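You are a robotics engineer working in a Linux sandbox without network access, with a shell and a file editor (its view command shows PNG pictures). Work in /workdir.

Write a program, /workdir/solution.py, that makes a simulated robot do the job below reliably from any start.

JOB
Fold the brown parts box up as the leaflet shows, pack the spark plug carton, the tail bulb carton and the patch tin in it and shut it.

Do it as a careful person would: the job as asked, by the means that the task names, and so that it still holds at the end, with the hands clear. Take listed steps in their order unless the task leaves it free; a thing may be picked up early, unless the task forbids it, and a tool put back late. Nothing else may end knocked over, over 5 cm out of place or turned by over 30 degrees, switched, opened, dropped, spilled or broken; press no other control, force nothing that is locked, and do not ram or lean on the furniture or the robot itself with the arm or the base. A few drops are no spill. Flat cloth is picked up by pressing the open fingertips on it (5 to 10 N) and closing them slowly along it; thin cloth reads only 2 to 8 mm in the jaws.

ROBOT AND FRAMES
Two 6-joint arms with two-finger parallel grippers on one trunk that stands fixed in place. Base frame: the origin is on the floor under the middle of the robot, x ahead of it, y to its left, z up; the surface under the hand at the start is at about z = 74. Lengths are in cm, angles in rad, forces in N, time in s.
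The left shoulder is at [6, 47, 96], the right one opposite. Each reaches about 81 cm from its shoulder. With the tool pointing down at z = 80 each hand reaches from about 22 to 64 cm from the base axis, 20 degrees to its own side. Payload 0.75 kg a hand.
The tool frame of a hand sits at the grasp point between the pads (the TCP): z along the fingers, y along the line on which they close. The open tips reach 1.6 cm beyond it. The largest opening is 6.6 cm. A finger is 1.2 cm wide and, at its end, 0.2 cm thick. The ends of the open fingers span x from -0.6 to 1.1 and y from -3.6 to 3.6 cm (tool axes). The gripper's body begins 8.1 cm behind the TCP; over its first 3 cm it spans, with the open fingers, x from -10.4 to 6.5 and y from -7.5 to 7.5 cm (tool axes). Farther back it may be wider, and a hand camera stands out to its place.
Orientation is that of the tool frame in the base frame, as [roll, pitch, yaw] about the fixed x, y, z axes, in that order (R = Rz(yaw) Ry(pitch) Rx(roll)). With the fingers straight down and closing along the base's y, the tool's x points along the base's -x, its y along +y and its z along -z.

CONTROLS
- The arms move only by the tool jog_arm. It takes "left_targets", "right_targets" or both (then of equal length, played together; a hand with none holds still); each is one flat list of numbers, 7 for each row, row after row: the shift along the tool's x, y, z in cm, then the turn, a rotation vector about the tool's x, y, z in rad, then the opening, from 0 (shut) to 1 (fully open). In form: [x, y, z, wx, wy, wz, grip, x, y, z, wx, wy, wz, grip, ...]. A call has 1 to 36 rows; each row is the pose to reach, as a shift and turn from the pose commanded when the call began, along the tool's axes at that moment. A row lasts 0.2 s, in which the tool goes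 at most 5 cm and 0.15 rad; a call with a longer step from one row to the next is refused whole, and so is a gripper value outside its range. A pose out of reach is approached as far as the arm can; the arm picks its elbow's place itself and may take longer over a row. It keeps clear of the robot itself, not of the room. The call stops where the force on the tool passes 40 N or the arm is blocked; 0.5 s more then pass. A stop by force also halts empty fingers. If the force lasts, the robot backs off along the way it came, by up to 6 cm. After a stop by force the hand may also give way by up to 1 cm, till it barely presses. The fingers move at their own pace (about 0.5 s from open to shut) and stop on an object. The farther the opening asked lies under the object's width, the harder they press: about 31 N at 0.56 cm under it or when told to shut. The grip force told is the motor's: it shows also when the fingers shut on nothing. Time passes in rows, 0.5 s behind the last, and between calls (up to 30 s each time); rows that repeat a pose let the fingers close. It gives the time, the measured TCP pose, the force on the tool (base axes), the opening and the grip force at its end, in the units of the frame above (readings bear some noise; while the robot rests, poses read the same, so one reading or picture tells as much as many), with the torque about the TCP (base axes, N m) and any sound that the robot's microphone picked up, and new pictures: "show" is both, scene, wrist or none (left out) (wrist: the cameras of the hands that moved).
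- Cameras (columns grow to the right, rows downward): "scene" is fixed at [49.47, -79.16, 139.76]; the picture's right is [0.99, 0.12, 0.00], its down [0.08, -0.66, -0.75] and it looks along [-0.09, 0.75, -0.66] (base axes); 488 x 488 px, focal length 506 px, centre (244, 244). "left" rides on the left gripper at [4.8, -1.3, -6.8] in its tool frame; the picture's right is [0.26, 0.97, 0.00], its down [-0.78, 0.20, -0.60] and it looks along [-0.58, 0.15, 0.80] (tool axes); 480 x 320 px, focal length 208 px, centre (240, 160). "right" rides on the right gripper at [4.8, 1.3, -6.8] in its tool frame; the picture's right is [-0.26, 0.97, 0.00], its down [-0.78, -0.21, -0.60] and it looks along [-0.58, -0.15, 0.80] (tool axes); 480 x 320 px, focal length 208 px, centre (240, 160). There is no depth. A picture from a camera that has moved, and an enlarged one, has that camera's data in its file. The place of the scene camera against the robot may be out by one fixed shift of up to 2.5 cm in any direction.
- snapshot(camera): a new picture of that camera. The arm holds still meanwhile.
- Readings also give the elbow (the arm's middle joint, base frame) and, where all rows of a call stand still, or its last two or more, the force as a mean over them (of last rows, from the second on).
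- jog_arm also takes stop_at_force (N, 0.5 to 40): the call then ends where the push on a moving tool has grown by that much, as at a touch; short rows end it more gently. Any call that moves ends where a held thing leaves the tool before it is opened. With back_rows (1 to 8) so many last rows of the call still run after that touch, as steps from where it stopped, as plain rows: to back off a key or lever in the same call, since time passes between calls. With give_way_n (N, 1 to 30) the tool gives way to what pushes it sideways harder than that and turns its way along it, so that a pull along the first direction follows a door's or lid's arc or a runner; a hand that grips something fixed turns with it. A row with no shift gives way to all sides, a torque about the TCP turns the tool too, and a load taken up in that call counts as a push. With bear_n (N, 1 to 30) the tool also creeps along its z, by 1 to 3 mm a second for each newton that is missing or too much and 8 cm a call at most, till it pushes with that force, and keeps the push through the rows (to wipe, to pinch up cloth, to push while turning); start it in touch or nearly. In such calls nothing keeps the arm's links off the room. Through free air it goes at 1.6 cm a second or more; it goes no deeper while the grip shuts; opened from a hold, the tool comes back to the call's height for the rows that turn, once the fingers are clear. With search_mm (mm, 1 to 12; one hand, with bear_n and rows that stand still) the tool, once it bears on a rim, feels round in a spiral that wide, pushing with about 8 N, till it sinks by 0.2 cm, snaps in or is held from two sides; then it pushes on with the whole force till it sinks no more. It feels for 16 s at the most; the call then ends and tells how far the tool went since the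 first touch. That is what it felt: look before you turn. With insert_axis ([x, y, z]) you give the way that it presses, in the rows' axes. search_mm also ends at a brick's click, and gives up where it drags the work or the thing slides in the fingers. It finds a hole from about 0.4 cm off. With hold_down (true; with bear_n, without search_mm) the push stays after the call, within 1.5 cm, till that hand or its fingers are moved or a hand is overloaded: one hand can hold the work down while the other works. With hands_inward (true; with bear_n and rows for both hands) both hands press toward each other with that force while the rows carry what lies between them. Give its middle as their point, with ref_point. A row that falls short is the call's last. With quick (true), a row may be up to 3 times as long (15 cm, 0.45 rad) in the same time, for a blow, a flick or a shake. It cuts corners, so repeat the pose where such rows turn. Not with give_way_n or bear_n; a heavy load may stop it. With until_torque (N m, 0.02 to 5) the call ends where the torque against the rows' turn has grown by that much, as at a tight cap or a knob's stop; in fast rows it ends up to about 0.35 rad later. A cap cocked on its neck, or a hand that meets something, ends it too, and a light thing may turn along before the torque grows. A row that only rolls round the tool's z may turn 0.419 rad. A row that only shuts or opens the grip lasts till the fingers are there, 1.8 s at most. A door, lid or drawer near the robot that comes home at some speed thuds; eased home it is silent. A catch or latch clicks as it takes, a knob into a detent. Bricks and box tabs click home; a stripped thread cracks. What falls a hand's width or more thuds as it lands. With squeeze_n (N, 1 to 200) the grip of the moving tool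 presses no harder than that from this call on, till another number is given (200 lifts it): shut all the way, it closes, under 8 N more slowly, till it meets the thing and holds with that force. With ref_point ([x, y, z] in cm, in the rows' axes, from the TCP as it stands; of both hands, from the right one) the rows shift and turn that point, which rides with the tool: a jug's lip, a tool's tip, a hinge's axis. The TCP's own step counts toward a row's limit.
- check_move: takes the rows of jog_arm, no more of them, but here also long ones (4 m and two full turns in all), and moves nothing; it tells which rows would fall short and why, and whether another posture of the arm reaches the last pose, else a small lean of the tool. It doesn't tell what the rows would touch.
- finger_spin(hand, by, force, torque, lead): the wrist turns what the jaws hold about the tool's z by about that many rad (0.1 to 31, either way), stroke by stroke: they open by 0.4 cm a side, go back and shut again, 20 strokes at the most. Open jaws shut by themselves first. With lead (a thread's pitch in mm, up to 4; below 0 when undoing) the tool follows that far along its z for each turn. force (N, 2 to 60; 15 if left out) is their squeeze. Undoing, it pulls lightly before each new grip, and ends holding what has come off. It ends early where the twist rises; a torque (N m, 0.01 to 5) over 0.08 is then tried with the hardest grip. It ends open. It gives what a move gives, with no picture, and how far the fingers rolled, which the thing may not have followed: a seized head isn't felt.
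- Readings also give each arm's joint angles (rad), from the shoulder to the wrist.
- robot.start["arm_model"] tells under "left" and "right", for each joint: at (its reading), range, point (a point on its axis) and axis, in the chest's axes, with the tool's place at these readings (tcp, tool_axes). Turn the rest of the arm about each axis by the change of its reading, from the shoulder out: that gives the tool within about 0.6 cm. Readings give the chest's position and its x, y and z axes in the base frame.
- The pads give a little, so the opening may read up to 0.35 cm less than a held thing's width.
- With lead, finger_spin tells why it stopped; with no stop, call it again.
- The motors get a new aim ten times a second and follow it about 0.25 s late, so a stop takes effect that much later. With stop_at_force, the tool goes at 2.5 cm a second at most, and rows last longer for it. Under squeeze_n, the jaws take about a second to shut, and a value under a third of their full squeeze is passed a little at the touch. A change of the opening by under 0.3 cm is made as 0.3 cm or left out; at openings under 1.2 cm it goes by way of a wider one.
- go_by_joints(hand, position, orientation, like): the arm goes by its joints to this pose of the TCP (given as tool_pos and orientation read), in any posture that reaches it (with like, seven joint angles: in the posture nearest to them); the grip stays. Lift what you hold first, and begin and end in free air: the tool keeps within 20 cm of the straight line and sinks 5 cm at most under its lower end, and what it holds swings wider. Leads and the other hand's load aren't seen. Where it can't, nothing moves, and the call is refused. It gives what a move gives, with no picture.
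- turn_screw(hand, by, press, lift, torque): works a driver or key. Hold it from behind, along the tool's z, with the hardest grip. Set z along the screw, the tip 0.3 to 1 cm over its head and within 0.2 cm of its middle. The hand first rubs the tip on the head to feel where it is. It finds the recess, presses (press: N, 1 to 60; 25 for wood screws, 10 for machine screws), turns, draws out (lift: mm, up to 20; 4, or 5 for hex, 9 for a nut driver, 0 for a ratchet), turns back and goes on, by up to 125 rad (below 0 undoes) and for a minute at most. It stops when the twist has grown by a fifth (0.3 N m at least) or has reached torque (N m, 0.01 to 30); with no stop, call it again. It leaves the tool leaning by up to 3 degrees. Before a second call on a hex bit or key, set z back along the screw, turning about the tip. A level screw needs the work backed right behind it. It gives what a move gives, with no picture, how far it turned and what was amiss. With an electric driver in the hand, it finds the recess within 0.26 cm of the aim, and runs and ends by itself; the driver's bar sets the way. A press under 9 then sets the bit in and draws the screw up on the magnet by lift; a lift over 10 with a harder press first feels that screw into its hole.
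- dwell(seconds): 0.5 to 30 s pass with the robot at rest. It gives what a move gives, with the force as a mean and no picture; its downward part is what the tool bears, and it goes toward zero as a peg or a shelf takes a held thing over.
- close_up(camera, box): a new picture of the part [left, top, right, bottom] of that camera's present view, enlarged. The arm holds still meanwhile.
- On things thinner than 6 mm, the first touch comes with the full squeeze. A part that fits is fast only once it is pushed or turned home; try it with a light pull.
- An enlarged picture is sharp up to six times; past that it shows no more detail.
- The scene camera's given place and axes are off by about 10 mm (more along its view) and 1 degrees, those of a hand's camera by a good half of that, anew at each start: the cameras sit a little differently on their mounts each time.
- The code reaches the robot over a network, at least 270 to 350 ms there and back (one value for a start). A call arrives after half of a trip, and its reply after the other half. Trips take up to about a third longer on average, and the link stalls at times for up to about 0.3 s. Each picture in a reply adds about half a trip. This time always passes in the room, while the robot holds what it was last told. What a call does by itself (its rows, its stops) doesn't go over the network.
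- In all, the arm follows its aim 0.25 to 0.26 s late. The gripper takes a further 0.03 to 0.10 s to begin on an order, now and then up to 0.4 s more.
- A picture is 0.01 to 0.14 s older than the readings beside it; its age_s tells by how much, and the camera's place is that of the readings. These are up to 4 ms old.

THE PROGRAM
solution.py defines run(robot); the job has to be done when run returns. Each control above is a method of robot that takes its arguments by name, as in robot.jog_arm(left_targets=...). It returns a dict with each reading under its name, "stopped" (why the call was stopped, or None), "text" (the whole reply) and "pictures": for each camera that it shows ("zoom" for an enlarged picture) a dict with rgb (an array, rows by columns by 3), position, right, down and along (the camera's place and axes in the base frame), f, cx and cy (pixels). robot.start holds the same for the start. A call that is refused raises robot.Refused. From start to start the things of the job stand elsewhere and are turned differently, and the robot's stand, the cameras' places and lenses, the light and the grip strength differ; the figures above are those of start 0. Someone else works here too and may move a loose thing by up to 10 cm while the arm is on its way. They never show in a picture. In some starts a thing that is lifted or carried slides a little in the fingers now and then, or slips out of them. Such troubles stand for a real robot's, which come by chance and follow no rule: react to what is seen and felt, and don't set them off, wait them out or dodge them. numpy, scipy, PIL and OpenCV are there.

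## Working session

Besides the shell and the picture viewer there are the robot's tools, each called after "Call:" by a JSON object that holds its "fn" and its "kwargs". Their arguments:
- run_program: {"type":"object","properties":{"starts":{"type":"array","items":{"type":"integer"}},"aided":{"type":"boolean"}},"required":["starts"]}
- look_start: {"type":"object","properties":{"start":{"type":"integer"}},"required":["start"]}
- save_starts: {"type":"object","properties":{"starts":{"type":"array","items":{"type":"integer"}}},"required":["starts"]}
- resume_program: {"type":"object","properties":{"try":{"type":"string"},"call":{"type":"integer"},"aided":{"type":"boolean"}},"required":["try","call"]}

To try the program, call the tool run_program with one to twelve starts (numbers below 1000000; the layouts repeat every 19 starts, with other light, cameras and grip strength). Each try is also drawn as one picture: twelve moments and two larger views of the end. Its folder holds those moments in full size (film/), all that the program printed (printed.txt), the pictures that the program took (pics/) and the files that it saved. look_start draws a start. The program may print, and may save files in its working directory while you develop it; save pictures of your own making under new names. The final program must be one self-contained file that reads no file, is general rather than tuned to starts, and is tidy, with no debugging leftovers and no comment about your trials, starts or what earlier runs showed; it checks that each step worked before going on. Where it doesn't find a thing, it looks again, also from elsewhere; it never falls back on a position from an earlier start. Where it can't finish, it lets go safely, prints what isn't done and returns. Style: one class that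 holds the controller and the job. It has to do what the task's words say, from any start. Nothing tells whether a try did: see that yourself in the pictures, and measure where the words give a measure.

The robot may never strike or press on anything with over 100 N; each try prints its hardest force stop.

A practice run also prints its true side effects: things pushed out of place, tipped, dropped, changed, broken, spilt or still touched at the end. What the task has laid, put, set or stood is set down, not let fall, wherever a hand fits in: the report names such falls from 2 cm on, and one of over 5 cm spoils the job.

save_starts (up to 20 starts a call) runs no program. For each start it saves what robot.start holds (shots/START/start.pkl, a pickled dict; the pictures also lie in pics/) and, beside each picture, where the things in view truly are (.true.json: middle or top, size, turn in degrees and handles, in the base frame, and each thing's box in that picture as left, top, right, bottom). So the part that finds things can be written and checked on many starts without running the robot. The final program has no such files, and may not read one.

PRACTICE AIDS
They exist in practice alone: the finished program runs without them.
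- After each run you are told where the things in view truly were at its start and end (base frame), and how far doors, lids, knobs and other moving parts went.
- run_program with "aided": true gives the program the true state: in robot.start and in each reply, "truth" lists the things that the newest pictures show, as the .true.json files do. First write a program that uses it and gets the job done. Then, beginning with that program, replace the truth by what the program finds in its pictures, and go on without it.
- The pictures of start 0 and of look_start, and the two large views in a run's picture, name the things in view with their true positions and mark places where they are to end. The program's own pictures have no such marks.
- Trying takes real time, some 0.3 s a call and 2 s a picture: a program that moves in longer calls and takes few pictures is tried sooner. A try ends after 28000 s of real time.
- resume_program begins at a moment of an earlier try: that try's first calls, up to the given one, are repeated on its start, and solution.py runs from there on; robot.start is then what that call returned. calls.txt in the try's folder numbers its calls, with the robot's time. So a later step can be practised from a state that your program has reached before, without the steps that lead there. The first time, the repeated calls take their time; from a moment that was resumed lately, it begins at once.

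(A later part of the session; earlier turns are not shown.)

```bash
cd /workdir; cat src/d_vision.py src/e_setup.py src/f_look.py
```

```text
    # -------------------------------------------------------------------------------------------- vision

    def camera_of(self, view, errors=None):
        """Where a view was taken from, given the arm's joint offsets and eye error, or the scene camera's error."""
        if view.arm is None:
            return shifted(view.given, self.scene_error if errors is None else errors)
        errors = np.r_[view.arm.offsets, view.arm.eye] if errors is None else errors
        read, true = links(view.arm.shoulder, view.joints), links(view.arm.shoulder, view.joints + errors[:6])
        place, axes = shifted(((view.given[0] - read.pos) @ read.rot, read.rot.T @ view.given[1]), errors[6:])
        return true.pos + true.rot @ place, true.rot @ axes

    def view_of(self, picture, arm=None):
        """A picture with its camera and with what it shows of brown board."""
        axes = Rotation.from_matrix(np.stack([picture["right"], picture["down"], picture["along"]], 1)).as_matrix()
        view = Record(arm=arm, joints=arm and self.joints(arm), focus=picture["f"],
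                      centre=vec(picture["cx"], picture["cy"]) - .5,
                      given=(self.mirror * picture["position"], self.mirror[:, None] * axes))
        view.camera = self.camera_of(view)
        rgb = cv2.GaussianBlur(picture["rgb"].astype("f4"), (0, 0), .7) * self.gains[arm.name if arm else "scene"]
        hidden = np.zeros(rgb.shape[:2], "u1")
        spheres = np.concatenate([body(self.measured(other), self.opening(other)) for other in self.arms])
        for (pixel, depth), radius in zip(zip(*project(view, view.camera, spheres[:, :3])), spheres[:, 3]):
            if depth > 2 * radius + 1:
                cv2.circle(hidden, tuple(int(value) for value in pixel), int(radius * view.focus / depth), 1, -1)
        plain = (abs(warmth(rgb)) < .1) & (rgb.mean(2) > 45) & (rgb.mean(2) < 160) & (hidden == 0)
        grey = np.median(rgb[plain], 0) if plain.sum() > 500 else vec(90, 90, 90)
        rgb *= (grey.mean() / grey).astype("f4")
        view.balanced = np.clip(rgb, 0, 255).astype("u1")
        view.tint, view.light = rgb[..., 0] - rgb[..., 2], np.log(rgb[..., 0] + 10)
        brown = (warmth(rgb) > .11) & (warmth(rgb) < .5) & (rgb[..., 0] > rgb[..., 1]) & (view.tint > 22)
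        dark = cv2.morphologyEx(((rgb.max(2) < .55 * grey.mean()) & ~brown).astype("u1"), cv2.MORPH_OPEN,
                                np.ones((7, 7), "u1"))
        hidden |= cv2.dilate(dark, np.ones((5, 5), "u1"))
        view.brown, view.hidden = brown.astype("f4"), hidden.astype("f4")
        view.contrast = np.median(view.tint[brown]) if brown.any() else 50
        view.evidence = cv2.GaussianBlur(np.where(brown, 1, view.hidden - 1).astype("f4"), (0, 0), 2)
        return view

    def hand_view(self, arm):
        return self.view_of(self.call("snapshot", camera=arm.name)["pictures"][arm.name], arm)

    def scene_view(self, around=None, radius=30):
        """A new picture of the scene camera, enlarged around a point if one is given."""
        if around is None:
            self.scene_picture = self.call("snapshot", camera="scene")["pictures"]["scene"]
            return self.view_of(self.scene_picture)
        whole = self.view_of(self.scene_picture)
        pixel, depth = project(whole, whole.camera, around)
        size = vec(*whole.tint.shape[::-1])
        half = int(min(radius * whole.focus / depth, size.min() / 2))
        middle = np.clip(pixel, half, size - half).astype(int)
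        box = [int(value) for value in (*(middle - half), *(middle + half))]
        return self.view_of(self.call("close_up", camera="scene", box=box)["pictures"]["zoom"])

    # --------------------------------------------------------------------------------------- calibration

    def find_blank(self):
        """Finds the flat blank in the scene picture and assigns the arms to its ends."""
        for rest in range(len(RESTS)):
            self.rest = rest
            self.move_both([self.swing(arm, arm.rests[rest], 9) for arm in self.arms], step=4, turn=.14)
            self.pose = search([self.scene_view()], vec(43, 5, 180), self.folds, 24, 180)
            seen = self.sighting(self.scene_view(self.from_box(0, 6, 0)))
            if seen.good:
                break
        else:
            raise Miss("the flat box was not found")
        if abs(wrapped(self.pose[2])) < 90:
            self.pose = vec(self.pose[0], -self.pose[1], 180 - self.pose[2])
            self.take_arms(mirrored=True)
        self.pose[2] %= 360

    def sweep_ways(self, arm):
        """Varied poses from which the hand's camera sees the flat blank."""
        middle = self.from_box(0, 4 - 9 * arm.side, 0) - arm.shoulder
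        for turn, distance, height, spin, tilt, roll in SWEEP:
            heading = bearing(middle) + turn * arm.side
            rot = tool_rot(heading + spin * arm.side, tilt, roll * arm.side)
            for reach in min(norm(middle[:2]), 56) + distance - np.arange(0, 20, 2):
                pos = vec(*(arm.shoulder[:2] + polar(reach, heading)), TABLE + height)
                q = posture(arm.shoulder, pos, rot)
                if q is not None and q[2] > .9 and q[4] > .35 and pos[0] < 52:
                    yield Way(pos, rot, OPEN)
                    break

    def sighting(self, view):
        """Where a view's camera stands against the flat blank, and the weights of that finding."""
        pose = search([view], self.pose, self.folds, 7.5, 9)
        fit = align([view], pose, self.folds, (np.full(3, 1e-3), {}, [vec(3, 3, 3, .15, .15, .15)]),
                    (2, 1.2, .7, .4, .2, .2))
        doubt = np.linalg.inv(fit.information)[3:, 3:] + np.diag(vec(.06, .06, .06, .002, .002, .002) ** 2)
        return Record(view=view, pose=pose, camera=fit.cameras[0], good=fit.share > .75 and fit.matched > 30,
                      weights=np.linalg.cholesky(np.linalg.inv(doubt)).T)

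    def fingertip_misses(self, views):
        """A function of an arm's errors: by how many pixels its open fingertips miss their outline in its views."""
        view, arm = views[0], views[0].arm
        brightest = np.max([other.balanced.max(2) for other in views], 0)
        dark = np.argwhere(brightest < .5 * np.median(brightest))[:, ::-1]

        def finger(side, errors):
            now = links(arm.shoulder, view.joints + errors[:6])
            points = np.array([(-.15, 3.3, TIP[2]), (.85, 3.3, TIP[2]), (.35, 4, -1)]) * (1, side, 1)
            return project(view, self.camera_of(view, errors), now.pos + points @ now.rot.T)[0]

        tips = []
        for side in (-1, 1):
            *corners, root = finger(side, np.zeros(12))
            tip = np.mean(corners, 0)
            ways = np.array([polar(1, bearing(tip - root) + angle) for angle in (-40, -20, 0, 20, 40)])
            near = dark[norm(dark - tip, axis=1) < 45]
            if len(near) > 100:
                tips.append((side, ways, (near @ ways.T).max(0) + .7))
        return lambda errors: [(finger(side, errors)[:2] @ ways.T).max(0) - outline for side, ways, outline in tips]

    def fit_errors(self, sightings):
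        """Fits the blank's pose and the errors of the joints and the cameras to the sightings."""
        hand = np.r_[np.full(6, .045), .4, .4, .5, .008, .008, .008]
        spread = np.r_[5, 5, 8, 1.5, 1.5, 1.5, .015, .015, .015, hand, hand]
        share = {None: slice(3, 9), self.front_arm.name: slice(9, 21), self.lid_arm.name: slice(21, 33)}
        fingers = {arm.name: self.fingertip_misses([seen.view for seen in sightings if seen.view.arm is arm])
                   for arm in self.arms}

        def misses(values):
            pose = self.pose + values[:3]
            result = [miss / 3 for name, tips in fingers.items() for miss in tips(values[share[name]])]
            for seen in sightings:
                place, axes = self.camera_of(seen.view, values[share[seen.view.arm and seen.view.arm.name]])
                turn = about_z(rad(seen.pose[2] - pose[2]))
                place = turn @ (place - vec(*pose[:2], 0)) + vec(*seen.pose[:2], 0)
                spin = turn_between(np.eye(3), turn @ axes @ seen.camera[1].T)
                result.append(seen.weights @ np.r_[place - seen.camera[0], spin] / 2)
            return np.concatenate(result)

        values = estimate(misses, spread, weight=4, rounds=12)[0]
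        self.pose, self.scene_error = self.pose + values[:3], values[share[None]]
        for arm in self.arms:
            arm.offsets, arm.eye = values[share[arm.name]].reshape(2, 6)
            self.aim_at_rest(arm)

    def calibrate(self):
        """Looks at the flat blank from many poses, to learn where the hands and the cameras truly are."""
        self.find_blank()
        self.look()
        sightings = [self.sighting(self.scene_view(self.from_box(0, 6, 0)))]
        for arm in self.arms:
            for attempt in range(2):
                for way in self.sweep_ways(arm):
                    self.travel(arm, way._replace(pos=way.pos + 4 * attempt * UP))
                    sightings.append(self.sighting(self.hand_view(arm)))
                if sum(seen.good for seen in sightings if seen.view.arm is arm) > 3:
                    break
            else:
                raise Miss("a hand's camera does not make out the flat box")
            self.park(arm)
        if self.look() > 1.2:
            raise Miss("the box was moved while it was being measured")
        self.fit_errors([seen for seen in sightings if seen.good])

    # ------------------------------------------------------------------------------------ finding the box

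    def fit_box(self, views, pose, folds, sought=None):
        """Fits the box to views, starting from a pose and folds; the sought fold may stand at any angle."""
        cameras = [vec(.04, .04, .04, .002, .002, .002) if view.arm else vec(.2, .2, .2, .001, .001, .001) for view in views]

        def fitted(pose, folds, *reaches):
            loose = {name: 6.0 for name, panel in PANELS.items()
                     if name == sought or folds[name] > 3 or (name.endswith("ear") and folds[panel.parent] > 60)}
            return align(views, pose, folds, (vec(2, 2, 5), loose, cameras), reaches)

        fit = fitted(pose, folds, 1.4, .8, .4, .25)
        if sought:
            angles = (np.arange(0, 93, 1.5) if sought in ("front", "back", "lid")
                      else range(-36 if sought.endswith("ear") else 0, 113, 4))
            folds = max(({**fit.folds, sought: angle} for angle in angles),
                        key=lambda folds: support(views, fit.cameras, fit.pose, folds))
            fit = fitted(fit.pose, folds, .8, .4, .25)
        fit.support = support(views, fit.cameras, fit.pose, fit.folds)
        return fit

    def look(self, arm=None, sought=None, guesses=({},)):
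        """Finds the box anew, with the scene camera and with a hand's camera, and tells how far it has moved.
        The guesses are the ways in which its folds may have changed."""
        views = [self.scene_view(self.from_box(0, 5, 3))] + [self.hand_view(arm) for arm in [arm] if arm]
        guesses = [{**self.folds, **guess} for guess in guesses]
        fit = max((self.fit_box(views, self.pose, folds, sought) for folds in guesses), key=lambda fit: fit.support)
        if fit.share < .75:
            wide = views + [self.scene_view(), *(self.hand_view(other) for other in self.arms if other is not arm)]
            poses = [search(wide, self.pose, folds, 12, 30) for folds in guesses]
            views[0] = self.scene_view(vec(*poses[0][:2], TABLE + 3), 34)
            fit = max((self.fit_box(views, pose, folds, sought) for pose, folds in [(fit.pose, fit.folds), *zip(poses, guesses)]),
                      key=lambda fit: fit.support)
        if fit.share < .5:
            raise Miss("the box is not seen")
        moved = norm(fit.pose[:2] - self.pose[:2]) + 10 * abs(rad(fit.pose[2] - self.pose[2]))
        self.pose, self.folds = fit.pose, fit.folds
        return moved

    # --------------------------------------------------------------------------------- finding the things

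    def spot(self, name, view, floor=0.0, worst=.36):
        """The pose of a thing in a view, or None."""
        misfit, place = min(fit_thing(view, THINGS[name], floor), key=lambda fit: fit[0], default=(worst, None))
        return place if misfit < worst else None

    def survey(self):
        """Views of the table, first as the arms stand and then from other places."""
        yield self.scene_view()
        for x, y, heading in ((27, 46, 0), (30, 25, 0), (38, 35, -35), (30, 30, 40)):
            for arm in self.arms:
                self.travel(arm, Way(vec(x, y * arm.side, 98), tool_rot(heading * arm.side, 5), OPEN), 20)
                yield self.hand_view(arm)
            yield self.scene_view()

    def locate(self, *names):
        """Looks for things until each of them has been seen."""
        missing = [name for name in names if self.places.get(name) is None]
        if missing:
            for view in self.survey():
                self.places.update({name: self.spot(name, view, worst=.3) for name in missing})
                missing = [name for name in missing if self.places[name] is None]
                if not missing:
                    break
            else:
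                raise Miss(f"the {missing[0]} was not found")
            for arm in self.arms:
                self.park(arm, 20)

    # --------------------------------------------------------------------------------- carrying the things

    def plan_carry(self, name, goals, most_roll):
        """The arm, the grasp and the set-down that take a thing to one of the goals (x, y, floor, heading)."""
        place = self.places[name]
        arm = self.front_arm if place[1] > 0 else self.lid_arm
        rolls = sorted(range(-most_roll, most_roll + 1, 6), key=abs)
        for roll in rolls:
            for x, y, floor, heading in goals:
                for tilt in (10, 5, 15, 0, 20, 25, -5, 30, -10):
                    for start, end in ((a, b) for a in (place[2], place[2] + 180) for b in (heading, heading + 180)):
                        ends = [Way(vec(*where, TABLE + low + GRIP_HEIGHT) - rot @ TIP, rot) for where, low, rot in (
                            (place[:2], 0, tool_rot(start, tilt, roll)), ((x, y), floor, tool_rot(end, tilt, roll)))]
                        if all(at_ease(arm.shoulder, way.pos + up * UP, way.rot) for way in ends for up in (0, 7)):
                            return Record(arm=arm, grasp=ends[0], goal=ends[1])
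        return None

    def approach(self, name, goals, most_roll):
        """Brings a hand over a thing and sees that it still lies there. Returns the plan to carry it, or None."""
        for _ in range(4):
            self.locate(name)
            expected, plan = self.places[name], self.plan_carry(name, goals, most_roll)
            if plan is None:
                return None
            arm = plan.arm
            self.park(self.other(arm))
            self.travel(arm, Way(plan.grasp.pos + 7 * UP, plan.grasp.rot, OPEN))
            self.settle(arm)
            place = self.places[name] = self.spot(name, self.hand_view(arm))
            if place is not None and norm(place[:2] - expected[:2]) < 2 and abs(wrapped(place[2] - expected[2], 180)) < 20:
                plan = self.plan_carry(name, goals, most_roll)
                if plan and plan.arm is arm and norm(turn_between(arm.aim.rot, plan.grasp.rot)) < .5:
                    return plan
        return None

    def carry(self, name, goals, most_roll=0, into_box=False):
        """Picks a thing up and sets it down at one of the goals. Tells whether it got there in the fingers."""
        plan = self.approach(name, goals, most_roll)
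        if plan is None:
            return False
        arm, goal, breadth = plan.arm, plan.goal, THINGS[name].size[1]

        def held():
            return abs(self.opening(arm) - breadth) < .6

        def hover(way, height):
            self.move(arm, *self.swing(arm, Way(way.pos + height * UP, way.rot), CARRY_HEIGHT + GRIP_HEIGHT))

        def set_down(way, height):
            self.move(arm, Way(way.pos + height * UP, way.rot))
            self.settle(arm)
            self.move(arm, Way(way.pos + UP), Way(way.pos - .1 * UP), step=.8, rest=2)
            if held():
                self.places[name] = vec(*(way.pos + way.rot @ TIP)[:2], bearing(way.rot[:, 1]) + 90)

        self.move(arm, Way(plan.grasp.pos + 2.6 * UP, plan.grasp.rot, min(OPEN, breadth + 2.6)))
        self.settle(arm)
        self.move(arm, plan.grasp, step=1)
        self.move(arm, Way(width=0), rest=3, squeeze_n=7)
        self.places[name], height = None, 6.7 if into_box else CARRY_HEIGHT
        try:
            if held():
                hover(goal, height)
            if held() and into_box:
                before = self.pose
                self.look(arm)
                goal = carried(goal, before, self.pose)
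            if held():
                set_down(goal, height)
        except Miss:
            hover(plan.grasp, CARRY_HEIGHT)
            set_down(plan.grasp, CARRY_HEIGHT)
            raise
        finally:
            self.move(arm, Way(width=breadth + .9), rest=3)
            self.move(arm, Way(vec(*arm.aim.pos[:2], max(arm.aim.pos[2], TABLE + 11))), step=1.5)
        return self.places[name] is not None

    def put_aside(self, name):
        """Takes a thing to a free spot beside the place where the box is folded."""
        for _ in range(4):
            self.locate(name)
            side = np.sign(self.places[name][1])
            others = [place for other, place in self.places.items() if other != name and place is not None]
            spots = [vec(x, y * side) for y in (47, 50, 44) for x in (44, 50, 38, 54, 35)]
            goals = [(*spot, 0, 0) for spot in spots if all(norm(spot - place[:2]) > 9.5 for place in others)]
            if self.carry(name, goals, most_roll=30):
                return
            self.places[name] = None
        raise Miss(f"the {name} could not be put aside")

    def clear_table(self):
        self.locate(*THINGS)
        for name in sorted(THINGS, key=lambda name: -abs(self.places[name][1])):
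            self.locate(name)
            if -40 < self.places[name][1] < 42:
                self.put_aside(name)
```

```bash
cd /workdir; cat src/g_hand.py
```

```text
    # ------------------------------------------------------------------------------- holding and moving

    def hold(self, arm, x, y, rot, press=10, toe=TIP, z=BOARD, width=0):
        """Presses the fingertips down on the box at a point of its frame."""
        self.travel(arm, self.way(arm, (x, y, 8), rot, width, toe=toe))
        self.move(arm, self.way(arm, (x, y, z + 1), rot, toe=toe))
        self.settle(arm)
        self.move(arm, *(self.way(arm, (x, y, z), rot, force=(0, 0, -push), toe=toe) for push in (0, press)),
                  step=.5, rest=2)

    def lift_off(self, arm, height=8):
        self.move(arm, Way(force=np.zeros(3)), Way(arm.aim.pos + height * UP))

    def let_go(self, arm, width=2.5, back=5):
        self.move(arm, Way(width=width, force=np.zeros(3)), rest=2)
        self.move(arm, Way(arm.aim.pos - back * arm.aim.rot[:, 2]))

    def withdraw(self):
        """Lets go of the box and takes both hands away from it."""
        for arm in self.arms:
            with suppress(Miss, self.robot.Refused):
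                if arm.aim.pos[2] < TABLE + 22:
                    self.let_go(arm, min(OPEN, self.opening(arm) + 1.5), 6)
            with suppress(Miss, self.robot.Refused):
                self.park(arm, 20)

    def drag_flat(self, path, press=6):
        """Draws the box, with its lid laid out flat, along a path of poses under two pressing fingertips."""
        plans = []
        for arm, y in zip(self.arms, (-1, 22)):
            x = min(range(-4, 5, 2), key=lambda x: abs(self.from_box(x, y, 0)[0] - 38))
            points = [carried(Way(self.from_box(x, y, BOARD), np.eye(3)), self.pose, pose).pos for pose in path]
            rot = self.leaning(arm, points, 0)
            self.hold(arm, x, y, rot, press, HEEL)
            plans.append([Way(end - rot @ HEEL, force=press * (TABLE_FRICTION * (end - start) / norm(end - start) - UP))
                          for start, end in zip(points, points[1:])])
        self.move_both(plans, step=5, rest=3)
        self.move_both([[Way(force=-press * UP), Way(force=np.zeros(3)), Way(arm.aim.pos + 10 * UP, width=OPEN)]
                        for arm in self.arms])

    def drag_by_wall(self, path):
        """Draws the box along a path of poses by its locked front wall."""
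        arm = self.front_arm
        self.park(self.lid_arm)
        for tilt in range(8, 49, 5):
            rot = tool_rot(self.pose[2] + 180, tilt)
            ways = [carried(self.way(arm, (0, -7.3, 3.4), rot), self.pose, pose) for pose in path]
            if all(at_ease(arm.shoulder, way.pos + up * UP, way.rot) for way in ways for up in (0, 6)):
                break
        self.travel(arm, self.way(arm, (0, -7.3, 8), rot, 4))
        self.settle(arm)
        self.move(arm, ways[0])
        self.move(arm, Way(width=0), rest=2, squeeze_n=12)
        self.move(arm, *ways[1:], step=1.5, turn=.06, rest=2)
        self.let_go(arm, 3, 7)

    def drag(self, goal):
        """Brings the box to a pose."""
        for _ in range(8):
            change = vec(*(goal - self.pose)[:2], wrapped(goal[2] - self.pose[2]))
            if norm(change[:2]) < 1.5 and abs(change[2]) < 4:
                return
            path = self.pose + np.outer(np.linspace(0, 1, 9), change)
            (self.drag_by_wall if self.locked else self.drag_flat)(path)
            self.pose = path[-1]
            self.look(self.front_arm)
        raise Miss("the box could not be drawn into place")

    # ------------------------------------------------------------------------------ working on one crease

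    def crease_plane(self, arm, name, hinge, outward, heading, tilt=8, length=0):
        """The upright plane across a panel's crease in which a hand works, leaning by the tilt towards the heading.
        The hinge and both directions are given in the box frame."""
        return Record(arm=arm, name=name, hinge=vec(*hinge, 0), outward=vec(*polar(1, outward), 0), heading=heading,
                      sense=np.sign(wrapped(outward - heading)), tilt=tilt, length=length)

    def in_plane(self, plane, toe, out, up, roll, span, press=0, push=0, width=None):
        """The way that puts a toe (INNER, OUTER or their MIDDLE) out from the crease and up from the table.
        The roll raises the outer finger; the toes lie a span apart, which is also asked of the jaws unless a width is.
        The hand presses downwards and pushes inwards."""
        return self.way(plane.arm, plane.hinge + plane.outward * out + UP * up,
                        tool_rot(self.pose[2] + plane.heading, plane.tilt, roll * plane.sense),
                        span if width is None else width, -press * UP - push * plane.outward,
                        vec(.85 if plane.tilt > 0 else -.15, toe * plane.sense * span / 2, TIP[2]))

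    def work(self, plane, toe, *rows, **options):
        self.move(plane.arm, *(self.in_plane(plane, toe, *row) for row in rows), **options)

    def toe_at(self, plane, toe):
        """Where a toe is: out from the crease and up from the table."""
        arm, now = plane.arm, self.measured(plane.arm)
        offset = self.to_box(now.pos + now.rot @ vec(arm.toe[0], toe * plane.sense * self.opening(arm) / 2, TIP[2]))
        return vec((offset - plane.hinge) @ plane.outward, offset[2] - plane.hinge[2])

    def outer_share(self, plane):
        """The part of the push on the table that the outer toe bears."""
        arm = plane.arm
        torque = vec(*self.reply[arm.name + "_ft_torque"]) * self.mirror * self.mirror[1]
        torque = 100 * torque @ self.box_rot() @ np.cross(plane.outward, UP)
        return .5 + torque / max(self.reply[arm.name + "_force"][2], 5) / max(self.opening(arm), 3)

    def straddle(self, plane, press):
        """Presses the inner toe on the board inside a crease and brings the outer finger against the panel's edge."""
        edge = polar(plane.length, self.folds[plane.name])
        middle, roll = max(edge[0] + .4 + edge[1] / 8, OPEN + .2 - plane.length) - OPEN / 2, -deg(BOARD / OPEN)
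        self.work(plane, MIDDLE, (middle, edge[1] + 1.2, roll, OPEN))
        self.settle(plane.arm)
        self.work(plane, MIDDLE, *((middle, up, roll, OPEN) for up in (1, .5, .15)), (middle, .15, roll, OPEN, press),
                  step=1.2, rest=2)
        if edge[1] < .6:
            for _ in range(5):
                share = self.outer_share(plane)
                if .15 < share < .6:
                    break
                roll += -.8 if share <= .15 else .5
                self.work(plane, MIDDLE, (middle, .15, roll, OPEN, press), rest=2)
            plane.hinge[2] += self.toe_at(plane, OUTER)[1] + .08
            self.work(plane, MIDDLE, (middle + .1, .15, roll, OPEN - .7, press), rest=3, squeeze_n=15)
        else:
            self.work(plane, INNER, (middle - OPEN / 2, BOARD, 0, OPEN - .9, press), rest=3, squeeze_n=12)
        return edge[1]

    def bend(self, plane, goal, top=38, squeeze=12, press=20):
        """Bends a panel towards the goal and returns the angle that it should have reached. The hand rolls about its
        inner toe while the outer finger takes the edge along; a panel that stands steeply enough is then pushed on
        by closing the jaws."""
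        high = self.straddle(plane, press)
        out, length = self.toe_at(plane, INNER)[0], plane.length

        def row(roll, angle, bite):
            slant = rad(angle - roll)
            span = (length * np.cos(slant) + .15 - out * np.cos(rad(roll)) if angle - roll < 90
                    else (.15 - out * np.sin(rad(angle))) / np.sin(slant))
            return out, BOARD, roll, min(OPEN, span - min(bite, 0)), press * (1 - roll / 240), 0, span - bite

        path = [(roll, roll + deg(np.arcsin(min(.9, (high - out * np.sin(rad(roll))) / length))), .8)
                for roll in np.linspace(0, top, 13)]
        if path[-1][1] > top + 55 and goal > top + 80:
            most = top + deg(np.arccos((.35 + out * np.cos(rad(top))) / length))
            path += [(top, angle, .1) for angle in np.linspace(top + 80, min(goal, most), 6)]
        path = [point for point in path if point[1] <= goal]
        self.work(plane, INNER, *(row(*point) for point in path), turn=.06, rest=22, squeeze_n=squeeze)
        press /= 2
        self.work(plane, INNER, *3 * [row(*path[-1])], *(row(roll, angle, -.5) for roll, angle, _ in path[::-1]),
                  (out, BOARD, 0, OPEN, press), (out, BOARD, 0, OPEN), (out, 1, 0, OPEN), (out, 8, 0, OPEN))
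        return path[-1][1]

    def crease(self, plane, station, least, goal, guesses=({},), **options):
        """Bends a panel again and again, with the box at a station, until it stands at the least angle by itself."""
        reached, most = 0, goal + 7
        for _ in range(12):
            self.drag(station)
            self.park(self.other(plane.arm))
            self.travel(plane.arm, self.in_plane(plane, MIDDLE, 2, 8, 0, OPEN), 7.5)
            if self.look(plane.arm, plane.name, guesses) > 2:
                continue
            lack = least - self.folds[plane.name]
            if lack <= (3 if reached > most - 2 else 0):
                return
            if reached > goal - 3:
                goal = min(most, goal + (lack + 1.5) / SET)
            reached = self.bend(plane, goal, **options)
        raise Miss(f"the {plane.name} does not stay up")

    def pinching(self, arm):
        return .12 < self.opening(arm) < .6
```

```bash
cd /workdir; cat src/h_job.py
```

```text
    # ------------------------------------------------------------------------------------ folding the tray

    def fold_sides(self):
        for hand, sign, pose, tilt in 2 * (("near", 1, vec(45, 7, 180), 15), ("far", -1, vec(38.5, 11, 180), 5)):
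            plane = self.crease_plane(self.front_arm, f"{hand} side", (SIDE * sign, -3), 90 - 90 * sign, 90, tilt, WALL)
            splayed = [{f"{hand} {end} ear": angle for end in ("front", "back")} for angle in (0, -10, -22)]
            if self.folds[plane.name] < 82.5:
                self.crease(plane, pose, 86, 149, splayed)

    def fold_ear(self, arm, hand, end):
        """Turns an ear in about its upright crease, beyond square. Tells whether it stayed in the fingers."""
        name, across, along = f"{hand} {end} ear", (1 if hand == "near" else -1), (1 if end == "back" else -1)
        lean = 3 / np.tan(rad(self.folds[f"{hand} side"]))

        def outward(angle):
            return vec(-across * np.sin(rad(angle)), along * np.cos(rad(angle)), 0)

        sense = np.sign(self.box_rot() @ outward(80) @ (self.from_box(9 * across, 7 * along, 0) - arm.shoulder))

        def way(angle, width=0, up=3.2, aside=0):
            rot = tool_rot(self.pose[2] + bearing(sense * outward(max(angle, -15))))
            return self.way(arm, vec(across * (SIDE + .1 + aside), along * 7.3, up) + 3.6 * outward(angle), rot, width)

        self.travel(arm, way(self.folds[name], OPEN, 8, lean), 8)
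        if self.look(arm, name) > 4:
            raise Miss("the box has moved")
        start = self.folds[name]
        self.move(arm, way(start, 3.5, 7, lean), rest=2)
        self.settle(arm)
        self.move(arm, way(start, 3.5, 3, lean))
        self.move(arm, way(start, 0, 3, lean), rest=2, squeeze_n=12)
        if not self.pinching(arm):
            self.let_go(arm, 3.5, 6)
            return False
        self.move(arm, *(way(angle) for angle in np.linspace(start + 15, 152, 10)), turn=.14, rest=22)
        held = self.pinching(arm)
        self.move(arm, *(way(angle) for angle in np.linspace(137, 95, 4)), turn=.14)
        self.move(arm, way(95, 3), way(95, 3), way(95, 3, 9))
        self.folds[name] = 88 if held else 45
        return held

    def fold_ears(self):
        for arm, end, held in ((self.front_arm, "front", 20), (self.lid_arm, "back", -15)):
            holder = self.other(arm)
            self.drag(MIDDLE_STATION)
            self.hold(holder, 0, held, self.leaning(holder, [self.from_box(0, held, 0)]), toe=HEEL)
            for hand in ("near", "far"):
                if (hand, end) not in self.ears_in and not any(self.fold_ear(arm, hand, end) for _ in range(4)):
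                    raise Miss(f"the {hand} {end} ear slips")
                self.ears_in.add((hand, end))
            self.lift_off(holder)
        self.park(self.lid_arm)

    def raise_front(self, plane):
        """Gets a fingertip under the lifted edge of the front and pushes the whole front upright once."""
        arc = [(*polar(9.2, angle) + (0, .15), -45, 3.5) for angle in (*range(10, 91, 10), 97, 97, 97, 80, 65, 50, 38)]
        self.work(plane, OUTER, (12.5, 2, -45, 3.5))
        self.settle(plane.arm)
        self.work(plane, OUTER, (11.8, .5, -42, 3.5), (9.7, .5, -42, 3.5), step=.7)
        self.work(plane, OUTER, *arc, (13, 4, -48, 3.5), step=1.2)

    def toes(self, plane, *rows, **options):
        """Leads the inner and the outer toe through pairs of places, each pair with its press and push, if any."""
        self.work(plane, INNER, *((*inner, bearing(vec(*outer) - inner), norm(vec(*outer) - inner), *forces)
                                  for inner, outer, *forces in rows), **options)

    def roll_over(self, plane):
        """Stands the front wall up against the outer finger while the inner one folds the inner wall over the ears.
        It presses close to the wall's top on the way, so that the outer of the two creases there bends fully."""
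        if self.folds["top"] + self.folds["inner"] < 60:
            arc = [(polar(9, angle), polar(9, angle) + (3.7, -4.1)) for angle in (37, 50, 60, 70, 80, 90, 100)]
            arc += [((-2.85, 8.1), (.6, 4.1))]
        else:
            arc = [((6, 8.9), (10.1, 4)), ((2.9, 8.9), (7, 4)), ((-.1, 8), (4, 3.1)), ((-2.6, 7.6), (.7, 3.6))]
        self.toes(plane, arc[0])
        self.settle(plane.arm)
        self.toes(plane, *arc[1:], step=1, squeeze_n=30)
        self.toes(plane, ((-3.5, 6.75), (.4, 3.9)), ((-3.4, 5.9), (.3, 3.9)), ((-2.7, 6), (.3, 4.15), 3, 1),
                  ((-1.9, 6), (.2, 4.5), 6, 3), ((-1.9, 5.2), (.25, 3.75), 14, 1.5), ((-1.9, 4.5), (.2, 3.1), 17, 1.5),
                  step=.4, turn=.07, rest=5)
        self.toes(plane, ((-3.5, 3.4), (.4, 2.4), 4), step=.5, turn=.07)
        self.let_go(self.lid_arm, 0, 11)
        self.park(self.lid_arm)
        self.toes(plane, ((-4.1, 2.7), (.4, 2.3)), ((-3.5, 1.6), (.4, 1.5)), ((-2.5, .9), (.4, .9)), step=.7, turn=.07)

    def seat_tabs(self, plane):
        """Pinches the doubled wall and rocks it until both tabs click into the floor."""
        self.work(plane, MIDDLE, (-.7, .8, 0, 2), rest=3, squeeze_n=200)
        self.work(plane, MIDDLE, (-.33, .85, 0, 1, 0, 0, 0), rest=3)
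        for rock in range(5, 11):
            if self.clicks < 2 and (rock < 8 or self.opening(plane.arm) > 1.05):
                for roll, press in ((-rock, 0), (rock, 8)):
                    self.work(plane, MIDDLE, (-.33, .85, roll, 1, press, 0, 0), rest=2)
        self.work(plane, MIDDLE, (-.33, .9, 0, 1, 0, 0, 0))
        self.toes(plane, ((-2.5, .9), (.4, .9)), ((-4.3, 2), (.8, 2)), ((-5, 6), (1.5, 5)), ((-3, 12), (3.5, 11)), step=1)

    def press_wall(self):
        """Presses down on the doubled wall until both tabs have clicked."""
        for x, y in ((3, -6.9), (-3, -6.9), (0, -7.2), (0, -6.6)):
            if self.clicks < 2:
                self.hold(self.front_arm, x, y, tool_rot(self.pose[2] + 90, 10), 26, z=RIM_HEIGHT)
                self.lift_off(self.front_arm, 3)

    def fold_front(self):
        """Stands the front wall up, rolls the inner wall over the ears and locks its tabs in the floor."""
        arm, holder = self.arms
        edge = self.crease_plane(arm, "inner", (0, -13.3), -90, 180, 8, 5.05)
        plane = self.crease_plane(arm, "front", (-.4, -FRONT), -90, 180, 2)
        guesses = [{"front": front, "top": top, "inner": inner}
                   for front, top, inner in ((90, 80, 100), (55, 55, 35), (52, 40, 65), (85, 75, 45))]
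        for _ in range(6):
            self.look(arm, guesses=[{}, *guesses])
            if self.folds["front"] > 80 and self.folds["top"] + self.folds["inner"] > 150:
                self.press_wall()
                if self.clicks >= 2:
                    self.folds.update(front=90, top=90, inner=90)
                    self.locked = True
                    return
                continue
            if self.folds["front"] < 25:
                self.crease(edge, MIDDLE_STATION, 11, 41, top=40, squeeze=4)
            self.drag(MIDDLE_STATION)
            self.travel(arm, self.in_plane(plane, OUTER, 13, 8, -25, 5), 12 if self.folds["front"] > 25 else 8)
            self.hold(holder, 0, 1, tool_rot(self.pose[2] + 180, 5, 30), 12)
            if self.folds["front"] < 25:
                self.raise_front(plane)
            self.look(arm, "front")
            if self.folds["front"] < 25:
                self.withdraw()
                continue
            self.roll_over(plane)
            self.seat_tabs(plane)
            self.folds.update(guesses[0])
        raise Miss("the front wall does not lock")

    def fold_lid_flaps(self):
        arm = self.lid_arm
        for name, sign, tilt in (("near wing", 1, 4), ("far wing", -1, -4)):
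            self.crease(self.crease_plane(arm, name, (9.2 * sign, 21.5), 90 - 90 * sign, -90, tilt, 4.27), LID_STATION, 91, 160)
        self.crease(self.crease_plane(arm, "flap", (0, 27.05), 90, 180, 3, 4.4), LID_STATION, 44, 92)

    def look_at_lid(self, sought, guesses=({},), behind=38):
        """Looks at the back wall and the lid from behind the box, where their angles show best."""
        arm = self.lid_arm
        self.travel(arm, self.way(arm, (7, behind, 8), tool_rot(self.pose[2] - 105, 25), OPEN))
        return self.look(arm, sought, guesses)

    def behind_lid(self, plane, back, lid, out=.35, press=0, push=0):
        """The way that sets the shut fingers against the lid's outside, nearer to its crease as it comes over."""
        along = np.interp(back + lid, (90, 112), (12.5, 4))
        return self.in_plane(plane, MIDDLE, *on_lid(back, lid, along, out=out), -45, 0, press, push)

    def lift_lid(self, plane):
        """Lifts the lid by its flap, so that a finger finds room under it afterwards."""
        arm, (back, lid, flap) = plane.arm, (self.folds[name] for name in ("back", "lid", "flap"))

        def row(back, flap, down=2.9, width=0):
            return *on_lid(back, lid, LID, flap, down), back + lid + flap - 90, width

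        self.travel(arm, self.in_plane(plane, MIDDLE, *row(back, flap, 6.5, 3)))
        self.settle(arm)
        self.work(plane, MIDDLE, row(back, flap, 2.9, 3), step=1)
        self.work(plane, MIDDLE, row(back, flap), rest=2, squeeze_n=20)
        if self.pinching(arm):
            self.work(plane, MIDDLE, *(row(angle, np.interp(angle, (0, 30), (flap, 40))) for angle in (10, 20, 30, 45, 62)),
                      step=1.5, rest=3)
            self.work(plane, MIDDLE, row(45, 45), row(30, flap), step=1.5)
        self.let_go(arm, 3, 5)

    def raise_back(self):
        """Bends the back wall upright once, so that it stays part of the way up."""
        holder, arm = self.arms
        plane = self.crease_plane(arm, "lid", (0, 0), 90, 180, 3)
        self.drag(SHUT_STATION)
        self.hold(holder, 1.2, -4.3, tool_rot(self.pose[2] + 180, 8, -8), 13)
        for _ in range(6):
            if self.look_at_lid("back") > 3:
                raise Miss("the box has moved")
            back, lid = self.folds["back"], self.folds["lid"]
            if back > 26:
                self.lift_off(holder, 9)
                return
            if back + lid < 10:
                self.lift_lid(plane)
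                continue
            edge = on_lid(back, lid)
            self.travel(arm, self.in_plane(plane, MIDDLE, edge[0] + 8, edge[1] + 2, -40, 0))
            self.work(plane, MIDDLE, (edge[0] + 4, edge[1] - 2.2, -45, 0), (*on_lid(back, lid, 12.5, out=1.6), -45, 0), step=1.5)
            self.move(arm, *(self.behind_lid(plane, angle, 0) for angle in np.linspace(back + 5, 90, 9)), step=1.5, rest=4)
            self.move(arm, *(self.behind_lid(plane, angle, 0) for angle in (80, 70, 60, 50, 40, 30)),
                      self.in_plane(plane, MIDDLE, 31, 8, -45, 0), step=1.5)
            self.folds.update(back=34, lid=2)
        raise Miss("the back wall does not come up")

    # ----------------------------------------------------------------------------------------------- packing

    def is_packed(self, name):
        """Whether a thing lies in the box, clear of where the lid's flaps come down. If so, its outline is noted."""
        place = self.places[name]
        if name not in self.packed and place is not None:
            outline = self.to_box(vec(*place[:2], TABLE))[:2], THINGS[name].size[:2], place[2] - self.pose[2]
            if (abs(cv2.boxPoints(outline) - (0, .7)) < (8.7, 6.9)).all():
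                self.packed[name] = outline
        return name in self.packed

    def free_slot(self, name):
        """The place in the box, nearest to the one meant for a thing, that has room for it and for the fingers."""
        thing = THINGS[name]
        spare = vec(7.6, 6.2) - thing.size[1::-1] / 2
        spots = [vec(x, y + .5) for x in np.linspace(-spare[0], spare[0], 25) for y in np.linspace(-spare[1], spare[1], 5)]
        for spot in sorted(spots, key=lambda spot: norm(spot - (thing.slot, SLOT_Y))):
            outline = spot, thing.size[:2] + (1.2, 2.4), 90
            if not any(cv2.rotatedRectangleIntersection(outline, other)[0] for other in self.packed.values()):
                return *self.from_box(*spot, 0)[:2], BOARD, self.pose[2] + 90
        raise Miss(f"there is no room for the {name}")

    def pack(self):
        self.locate(*THINGS)
        for name in sorted(THINGS, key=lambda name: self.places[name][1]):
            for _ in range(6):
                self.locate(name)
                if self.is_packed(name):
                    break
                self.drag(MIDDLE_STATION + (0, 4 * np.sign(self.places[name][1]), 0))
                goals = [self.free_slot(name)]
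                plan = self.plan_carry(name, goals, 0)
                if plan is None:
                    self.put_aside(name)
                elif self.carry(name, goals, into_box=True):
                    seen = self.spot(name, self.hand_view(plan.arm), BOARD)
                    self.places[name] = self.places[name] if seen is None else seen
            else:
                raise Miss(f"the {name} could not be packed")

    # ---------------------------------------------------------------------------------------------- shutting

    def lower_lid(self, plane):
        """Brings the back wall upright and the lid more than half way down, and keeps it there."""
        arm, holder = plane.arm, self.front_arm
        self.hold(holder, 0, -7.3, tool_rot(self.pose[2] + 90, 45), 12, HEEL, RIM_HEIGHT, 6)
        back, lid = self.folds["back"], self.folds["lid"]
        low = np.clip(lid + 20, 54, 62)
        if lid < 15:
            ways = [self.behind_lid(plane, back, lid, 2.5),
                    *(self.behind_lid(plane, angle, lid) for angle in np.linspace(back + 5, 90, 6)),
                    *(self.behind_lid(plane, 90, angle, .3, *polar(3, 90 - angle)) for angle in np.linspace(lid + 8, low, 7))]
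        else:
            ways = [self.in_plane(plane, MIDDLE, *row) for row in (
                (*on_lid(back, 0, -.8, out=2), -45, 0),
                *((*on_lid(angle, 0, -.8, out=.35), -45, 0, 0, push) for angle, push in zip(np.linspace(back, 90, 4), range(4))),
                (*on_lid(90, lid / 2, 0, out=.35), -45, 0, 1, 3),
                *((*on_lid(90, angle, along, out=.3), -45, 0, *polar(3, 90 - angle))
                  for angle, along in zip(np.linspace(lid + 5, low, 4), (1, 2, 3, 4))))]
        self.travel(arm, ways[0]._replace(pos=ways[0].pos + 10 * self.box_rot()[:, 1] + 2 * UP))
        self.move(arm, ways[0])
        self.settle(arm)
        self.move(arm, *ways[1:], step=1.2, rest=3)
        self.move(holder, Way(force=np.zeros(3)), *(self.way(holder, (0, y, z), holder.aim.rot, toe=HEEL)
                                                     for y, z in ((-11, 9), (-14, 14))))
        self.folds.update(back=90, lid=low)

    def back_box(self, plane):
        """Takes the hand off the lid and plants its fingers on the table behind the box."""
        self.work(plane, MIDDLE, (5, 12, -45, 0), (12, 8, -12, 0), (12, 1, -12, 0))
        self.settle(plane.arm)
        self.work(plane, MIDDLE, (8.9, .8, -12, 0), step=1)
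        self.settle(plane.arm)
        self.work(plane, MIDDLE, (8.9, .2, -12, 0), (8.9, .2, -12, 0, 15), step=.5, rest=2)

    def tuck(self, plane):
        """Takes the lid over with a fingertip on its flap, which leads the flap in behind the front wall.
        The other fingertip then presses the lid down."""
        arm = self.front_arm
        front = self.crease_plane(arm, "flap", (0, 0), -90, 180)

        def on_flap(lid, flap, out=.2):
            return on_lid(90, lid, LID, flap, 2.65, out) * (-1, 1)

        def lead(path, push):
            for lid, flap, more in path:
                self.work(front, OUTER, (*on_flap(lid, flap), -40, 4.2, 1, push + more), step=.5)
                push = np.clip(push + more + 1.5 * (self.toe_at(front, OUTER) - on_flap(lid, flap))[0], 0, 7)
            return push

        self.work(front, OUTER, (13, 17, -40, 4.2))
        self.look(arm, "lid")
        lid, flap = self.folds["lid"] + self.folds["back"] - 90, self.folds["flap"]
        if lid < 28:
            raise Miss("the lid has not come over")
        self.work(front, OUTER, (*on_flap(lid, flap, 3), -40, 4.2))
        self.settle(arm)
        self.work(front, OUTER, (*on_flap(lid + 2, flap + 12), -40, 4.2, .5), step=.7, rest=2)
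        self.back_box(plane)
        push = lead([(max(60, lid + 2), max(71, flap + 14), 1), (max(63, lid + 3), max(82, flap + 18), .5)], 0)
        if self.look(arm, guesses=[{"back": 90, "lid": max(63, lid + 3), "flap": 82}, *SPRUNG]) < 1.5 and self.folds["back"] > 80:
            push = lead([(66, 90, .6), (67.3, 99, .6), (68.8, 107, .5), (70.5, 111, .3)], push)
            self.work(front, OUTER, (5.75, 7, -22, 4.26, 1, push), (6, 6.45, -20, 4.37, 1, .8 * push), (7.3, 6.3, -12, 5, 1),
                      (8.3, 6.3, 0, 5.3, 1), (8.3, 6.3, 9, 5.35, 2), step=.5, turn=.06, rest=3)
        self.move(plane.arm, Way(force=np.zeros(3)))
        self.work(plane, MIDDLE, (12, 2, -12, 0), (20, 12, -12, 0))
        self.work(front, OUTER, (9, 9, -10, 5), (12, 15, -25, 5))

    def press_lid(self):
        """Presses the lid's front edge down level with the rim."""
        arm = self.front_arm
        front = self.crease_plane(arm, "lid", (0, 0), -90, 180)
        self.travel(arm, self.in_plane(front, MIDDLE, 5, 10.5, -10, 0))
        self.settle(arm)
        self.work(front, MIDDLE, (5, 7, -10, 0, 1), (5, RIM_HEIGHT + .2, -10, 0, 2), step=.5, rest=3)
        self.work(front, MIDDLE, (5, 8, -10, 0), (9, 14, -10, OPEN))

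    def shut(self):
        plane = self.crease_plane(self.lid_arm, "lid", (0, 0), 90, 180, 3)
        guesses = [{}, {"back": 30, "lid": 0, "flap": 52}, *SPRUNG, *({"back": 88, "lid": lid, "flap": 90} for lid in (80, 92))]
        for _ in range(10):
            self.park(self.front_arm)
            self.look_at_lid("back", guesses)
            if self.folds["back"] + self.folds["lid"] > 155:
                self.look_at_lid("lid", guesses, behind=20)
                self.park(self.lid_arm)
                if self.folds["back"] > 83 and self.folds["back"] + self.folds["lid"] > 177:
                    return
            if self.folds["back"] + self.folds["lid"] > 155:
                self.press_lid()
                continue
            if self.folds["back"] + self.folds["lid"] < 105:
                self.drag(SHUT_STATION)
            if self.folds["back"] < 20:
                self.raise_back()
            self.lower_lid(plane)
            self.tuck(plane)
        raise Miss("the lid does not stay shut")

    # --------------------------------------------------------------------------------------------- the job

    def attempt(self, step):
        """Does a step, beginning it anew after a mishap. Returns what is still amiss, if anything."""
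        for again in range(6):
            try:
                if again:
                    with suppress(Miss):
                        self.look()
                return step()
            except (Miss, self.robot.Refused) as mishap:
                trouble = str(mishap)
                self.withdraw()
        return trouble

    def run(self):
        steps = {"finding the box": self.calibrate, "clearing room": self.clear_table, "the sides": self.fold_sides,
                 "the ears": self.fold_ears, "the front wall": self.fold_front, "the lid's flaps": self.fold_lid_flaps,
                 "the back wall": self.raise_back, "packing": self.pack, "shutting": self.shut}
        for index, step in enumerate(steps.values()):
            trouble = self.attempt(step)
            if trouble:
                print(f"Stopped because {trouble}. Not done: {', '.join(list(steps)[index:])}.")
                return
        for arm in self.arms:
            self.park(arm, 12)
        print("The box is folded, packed and shut.")


def run(robot):
    BoxJob(robot).run()
```

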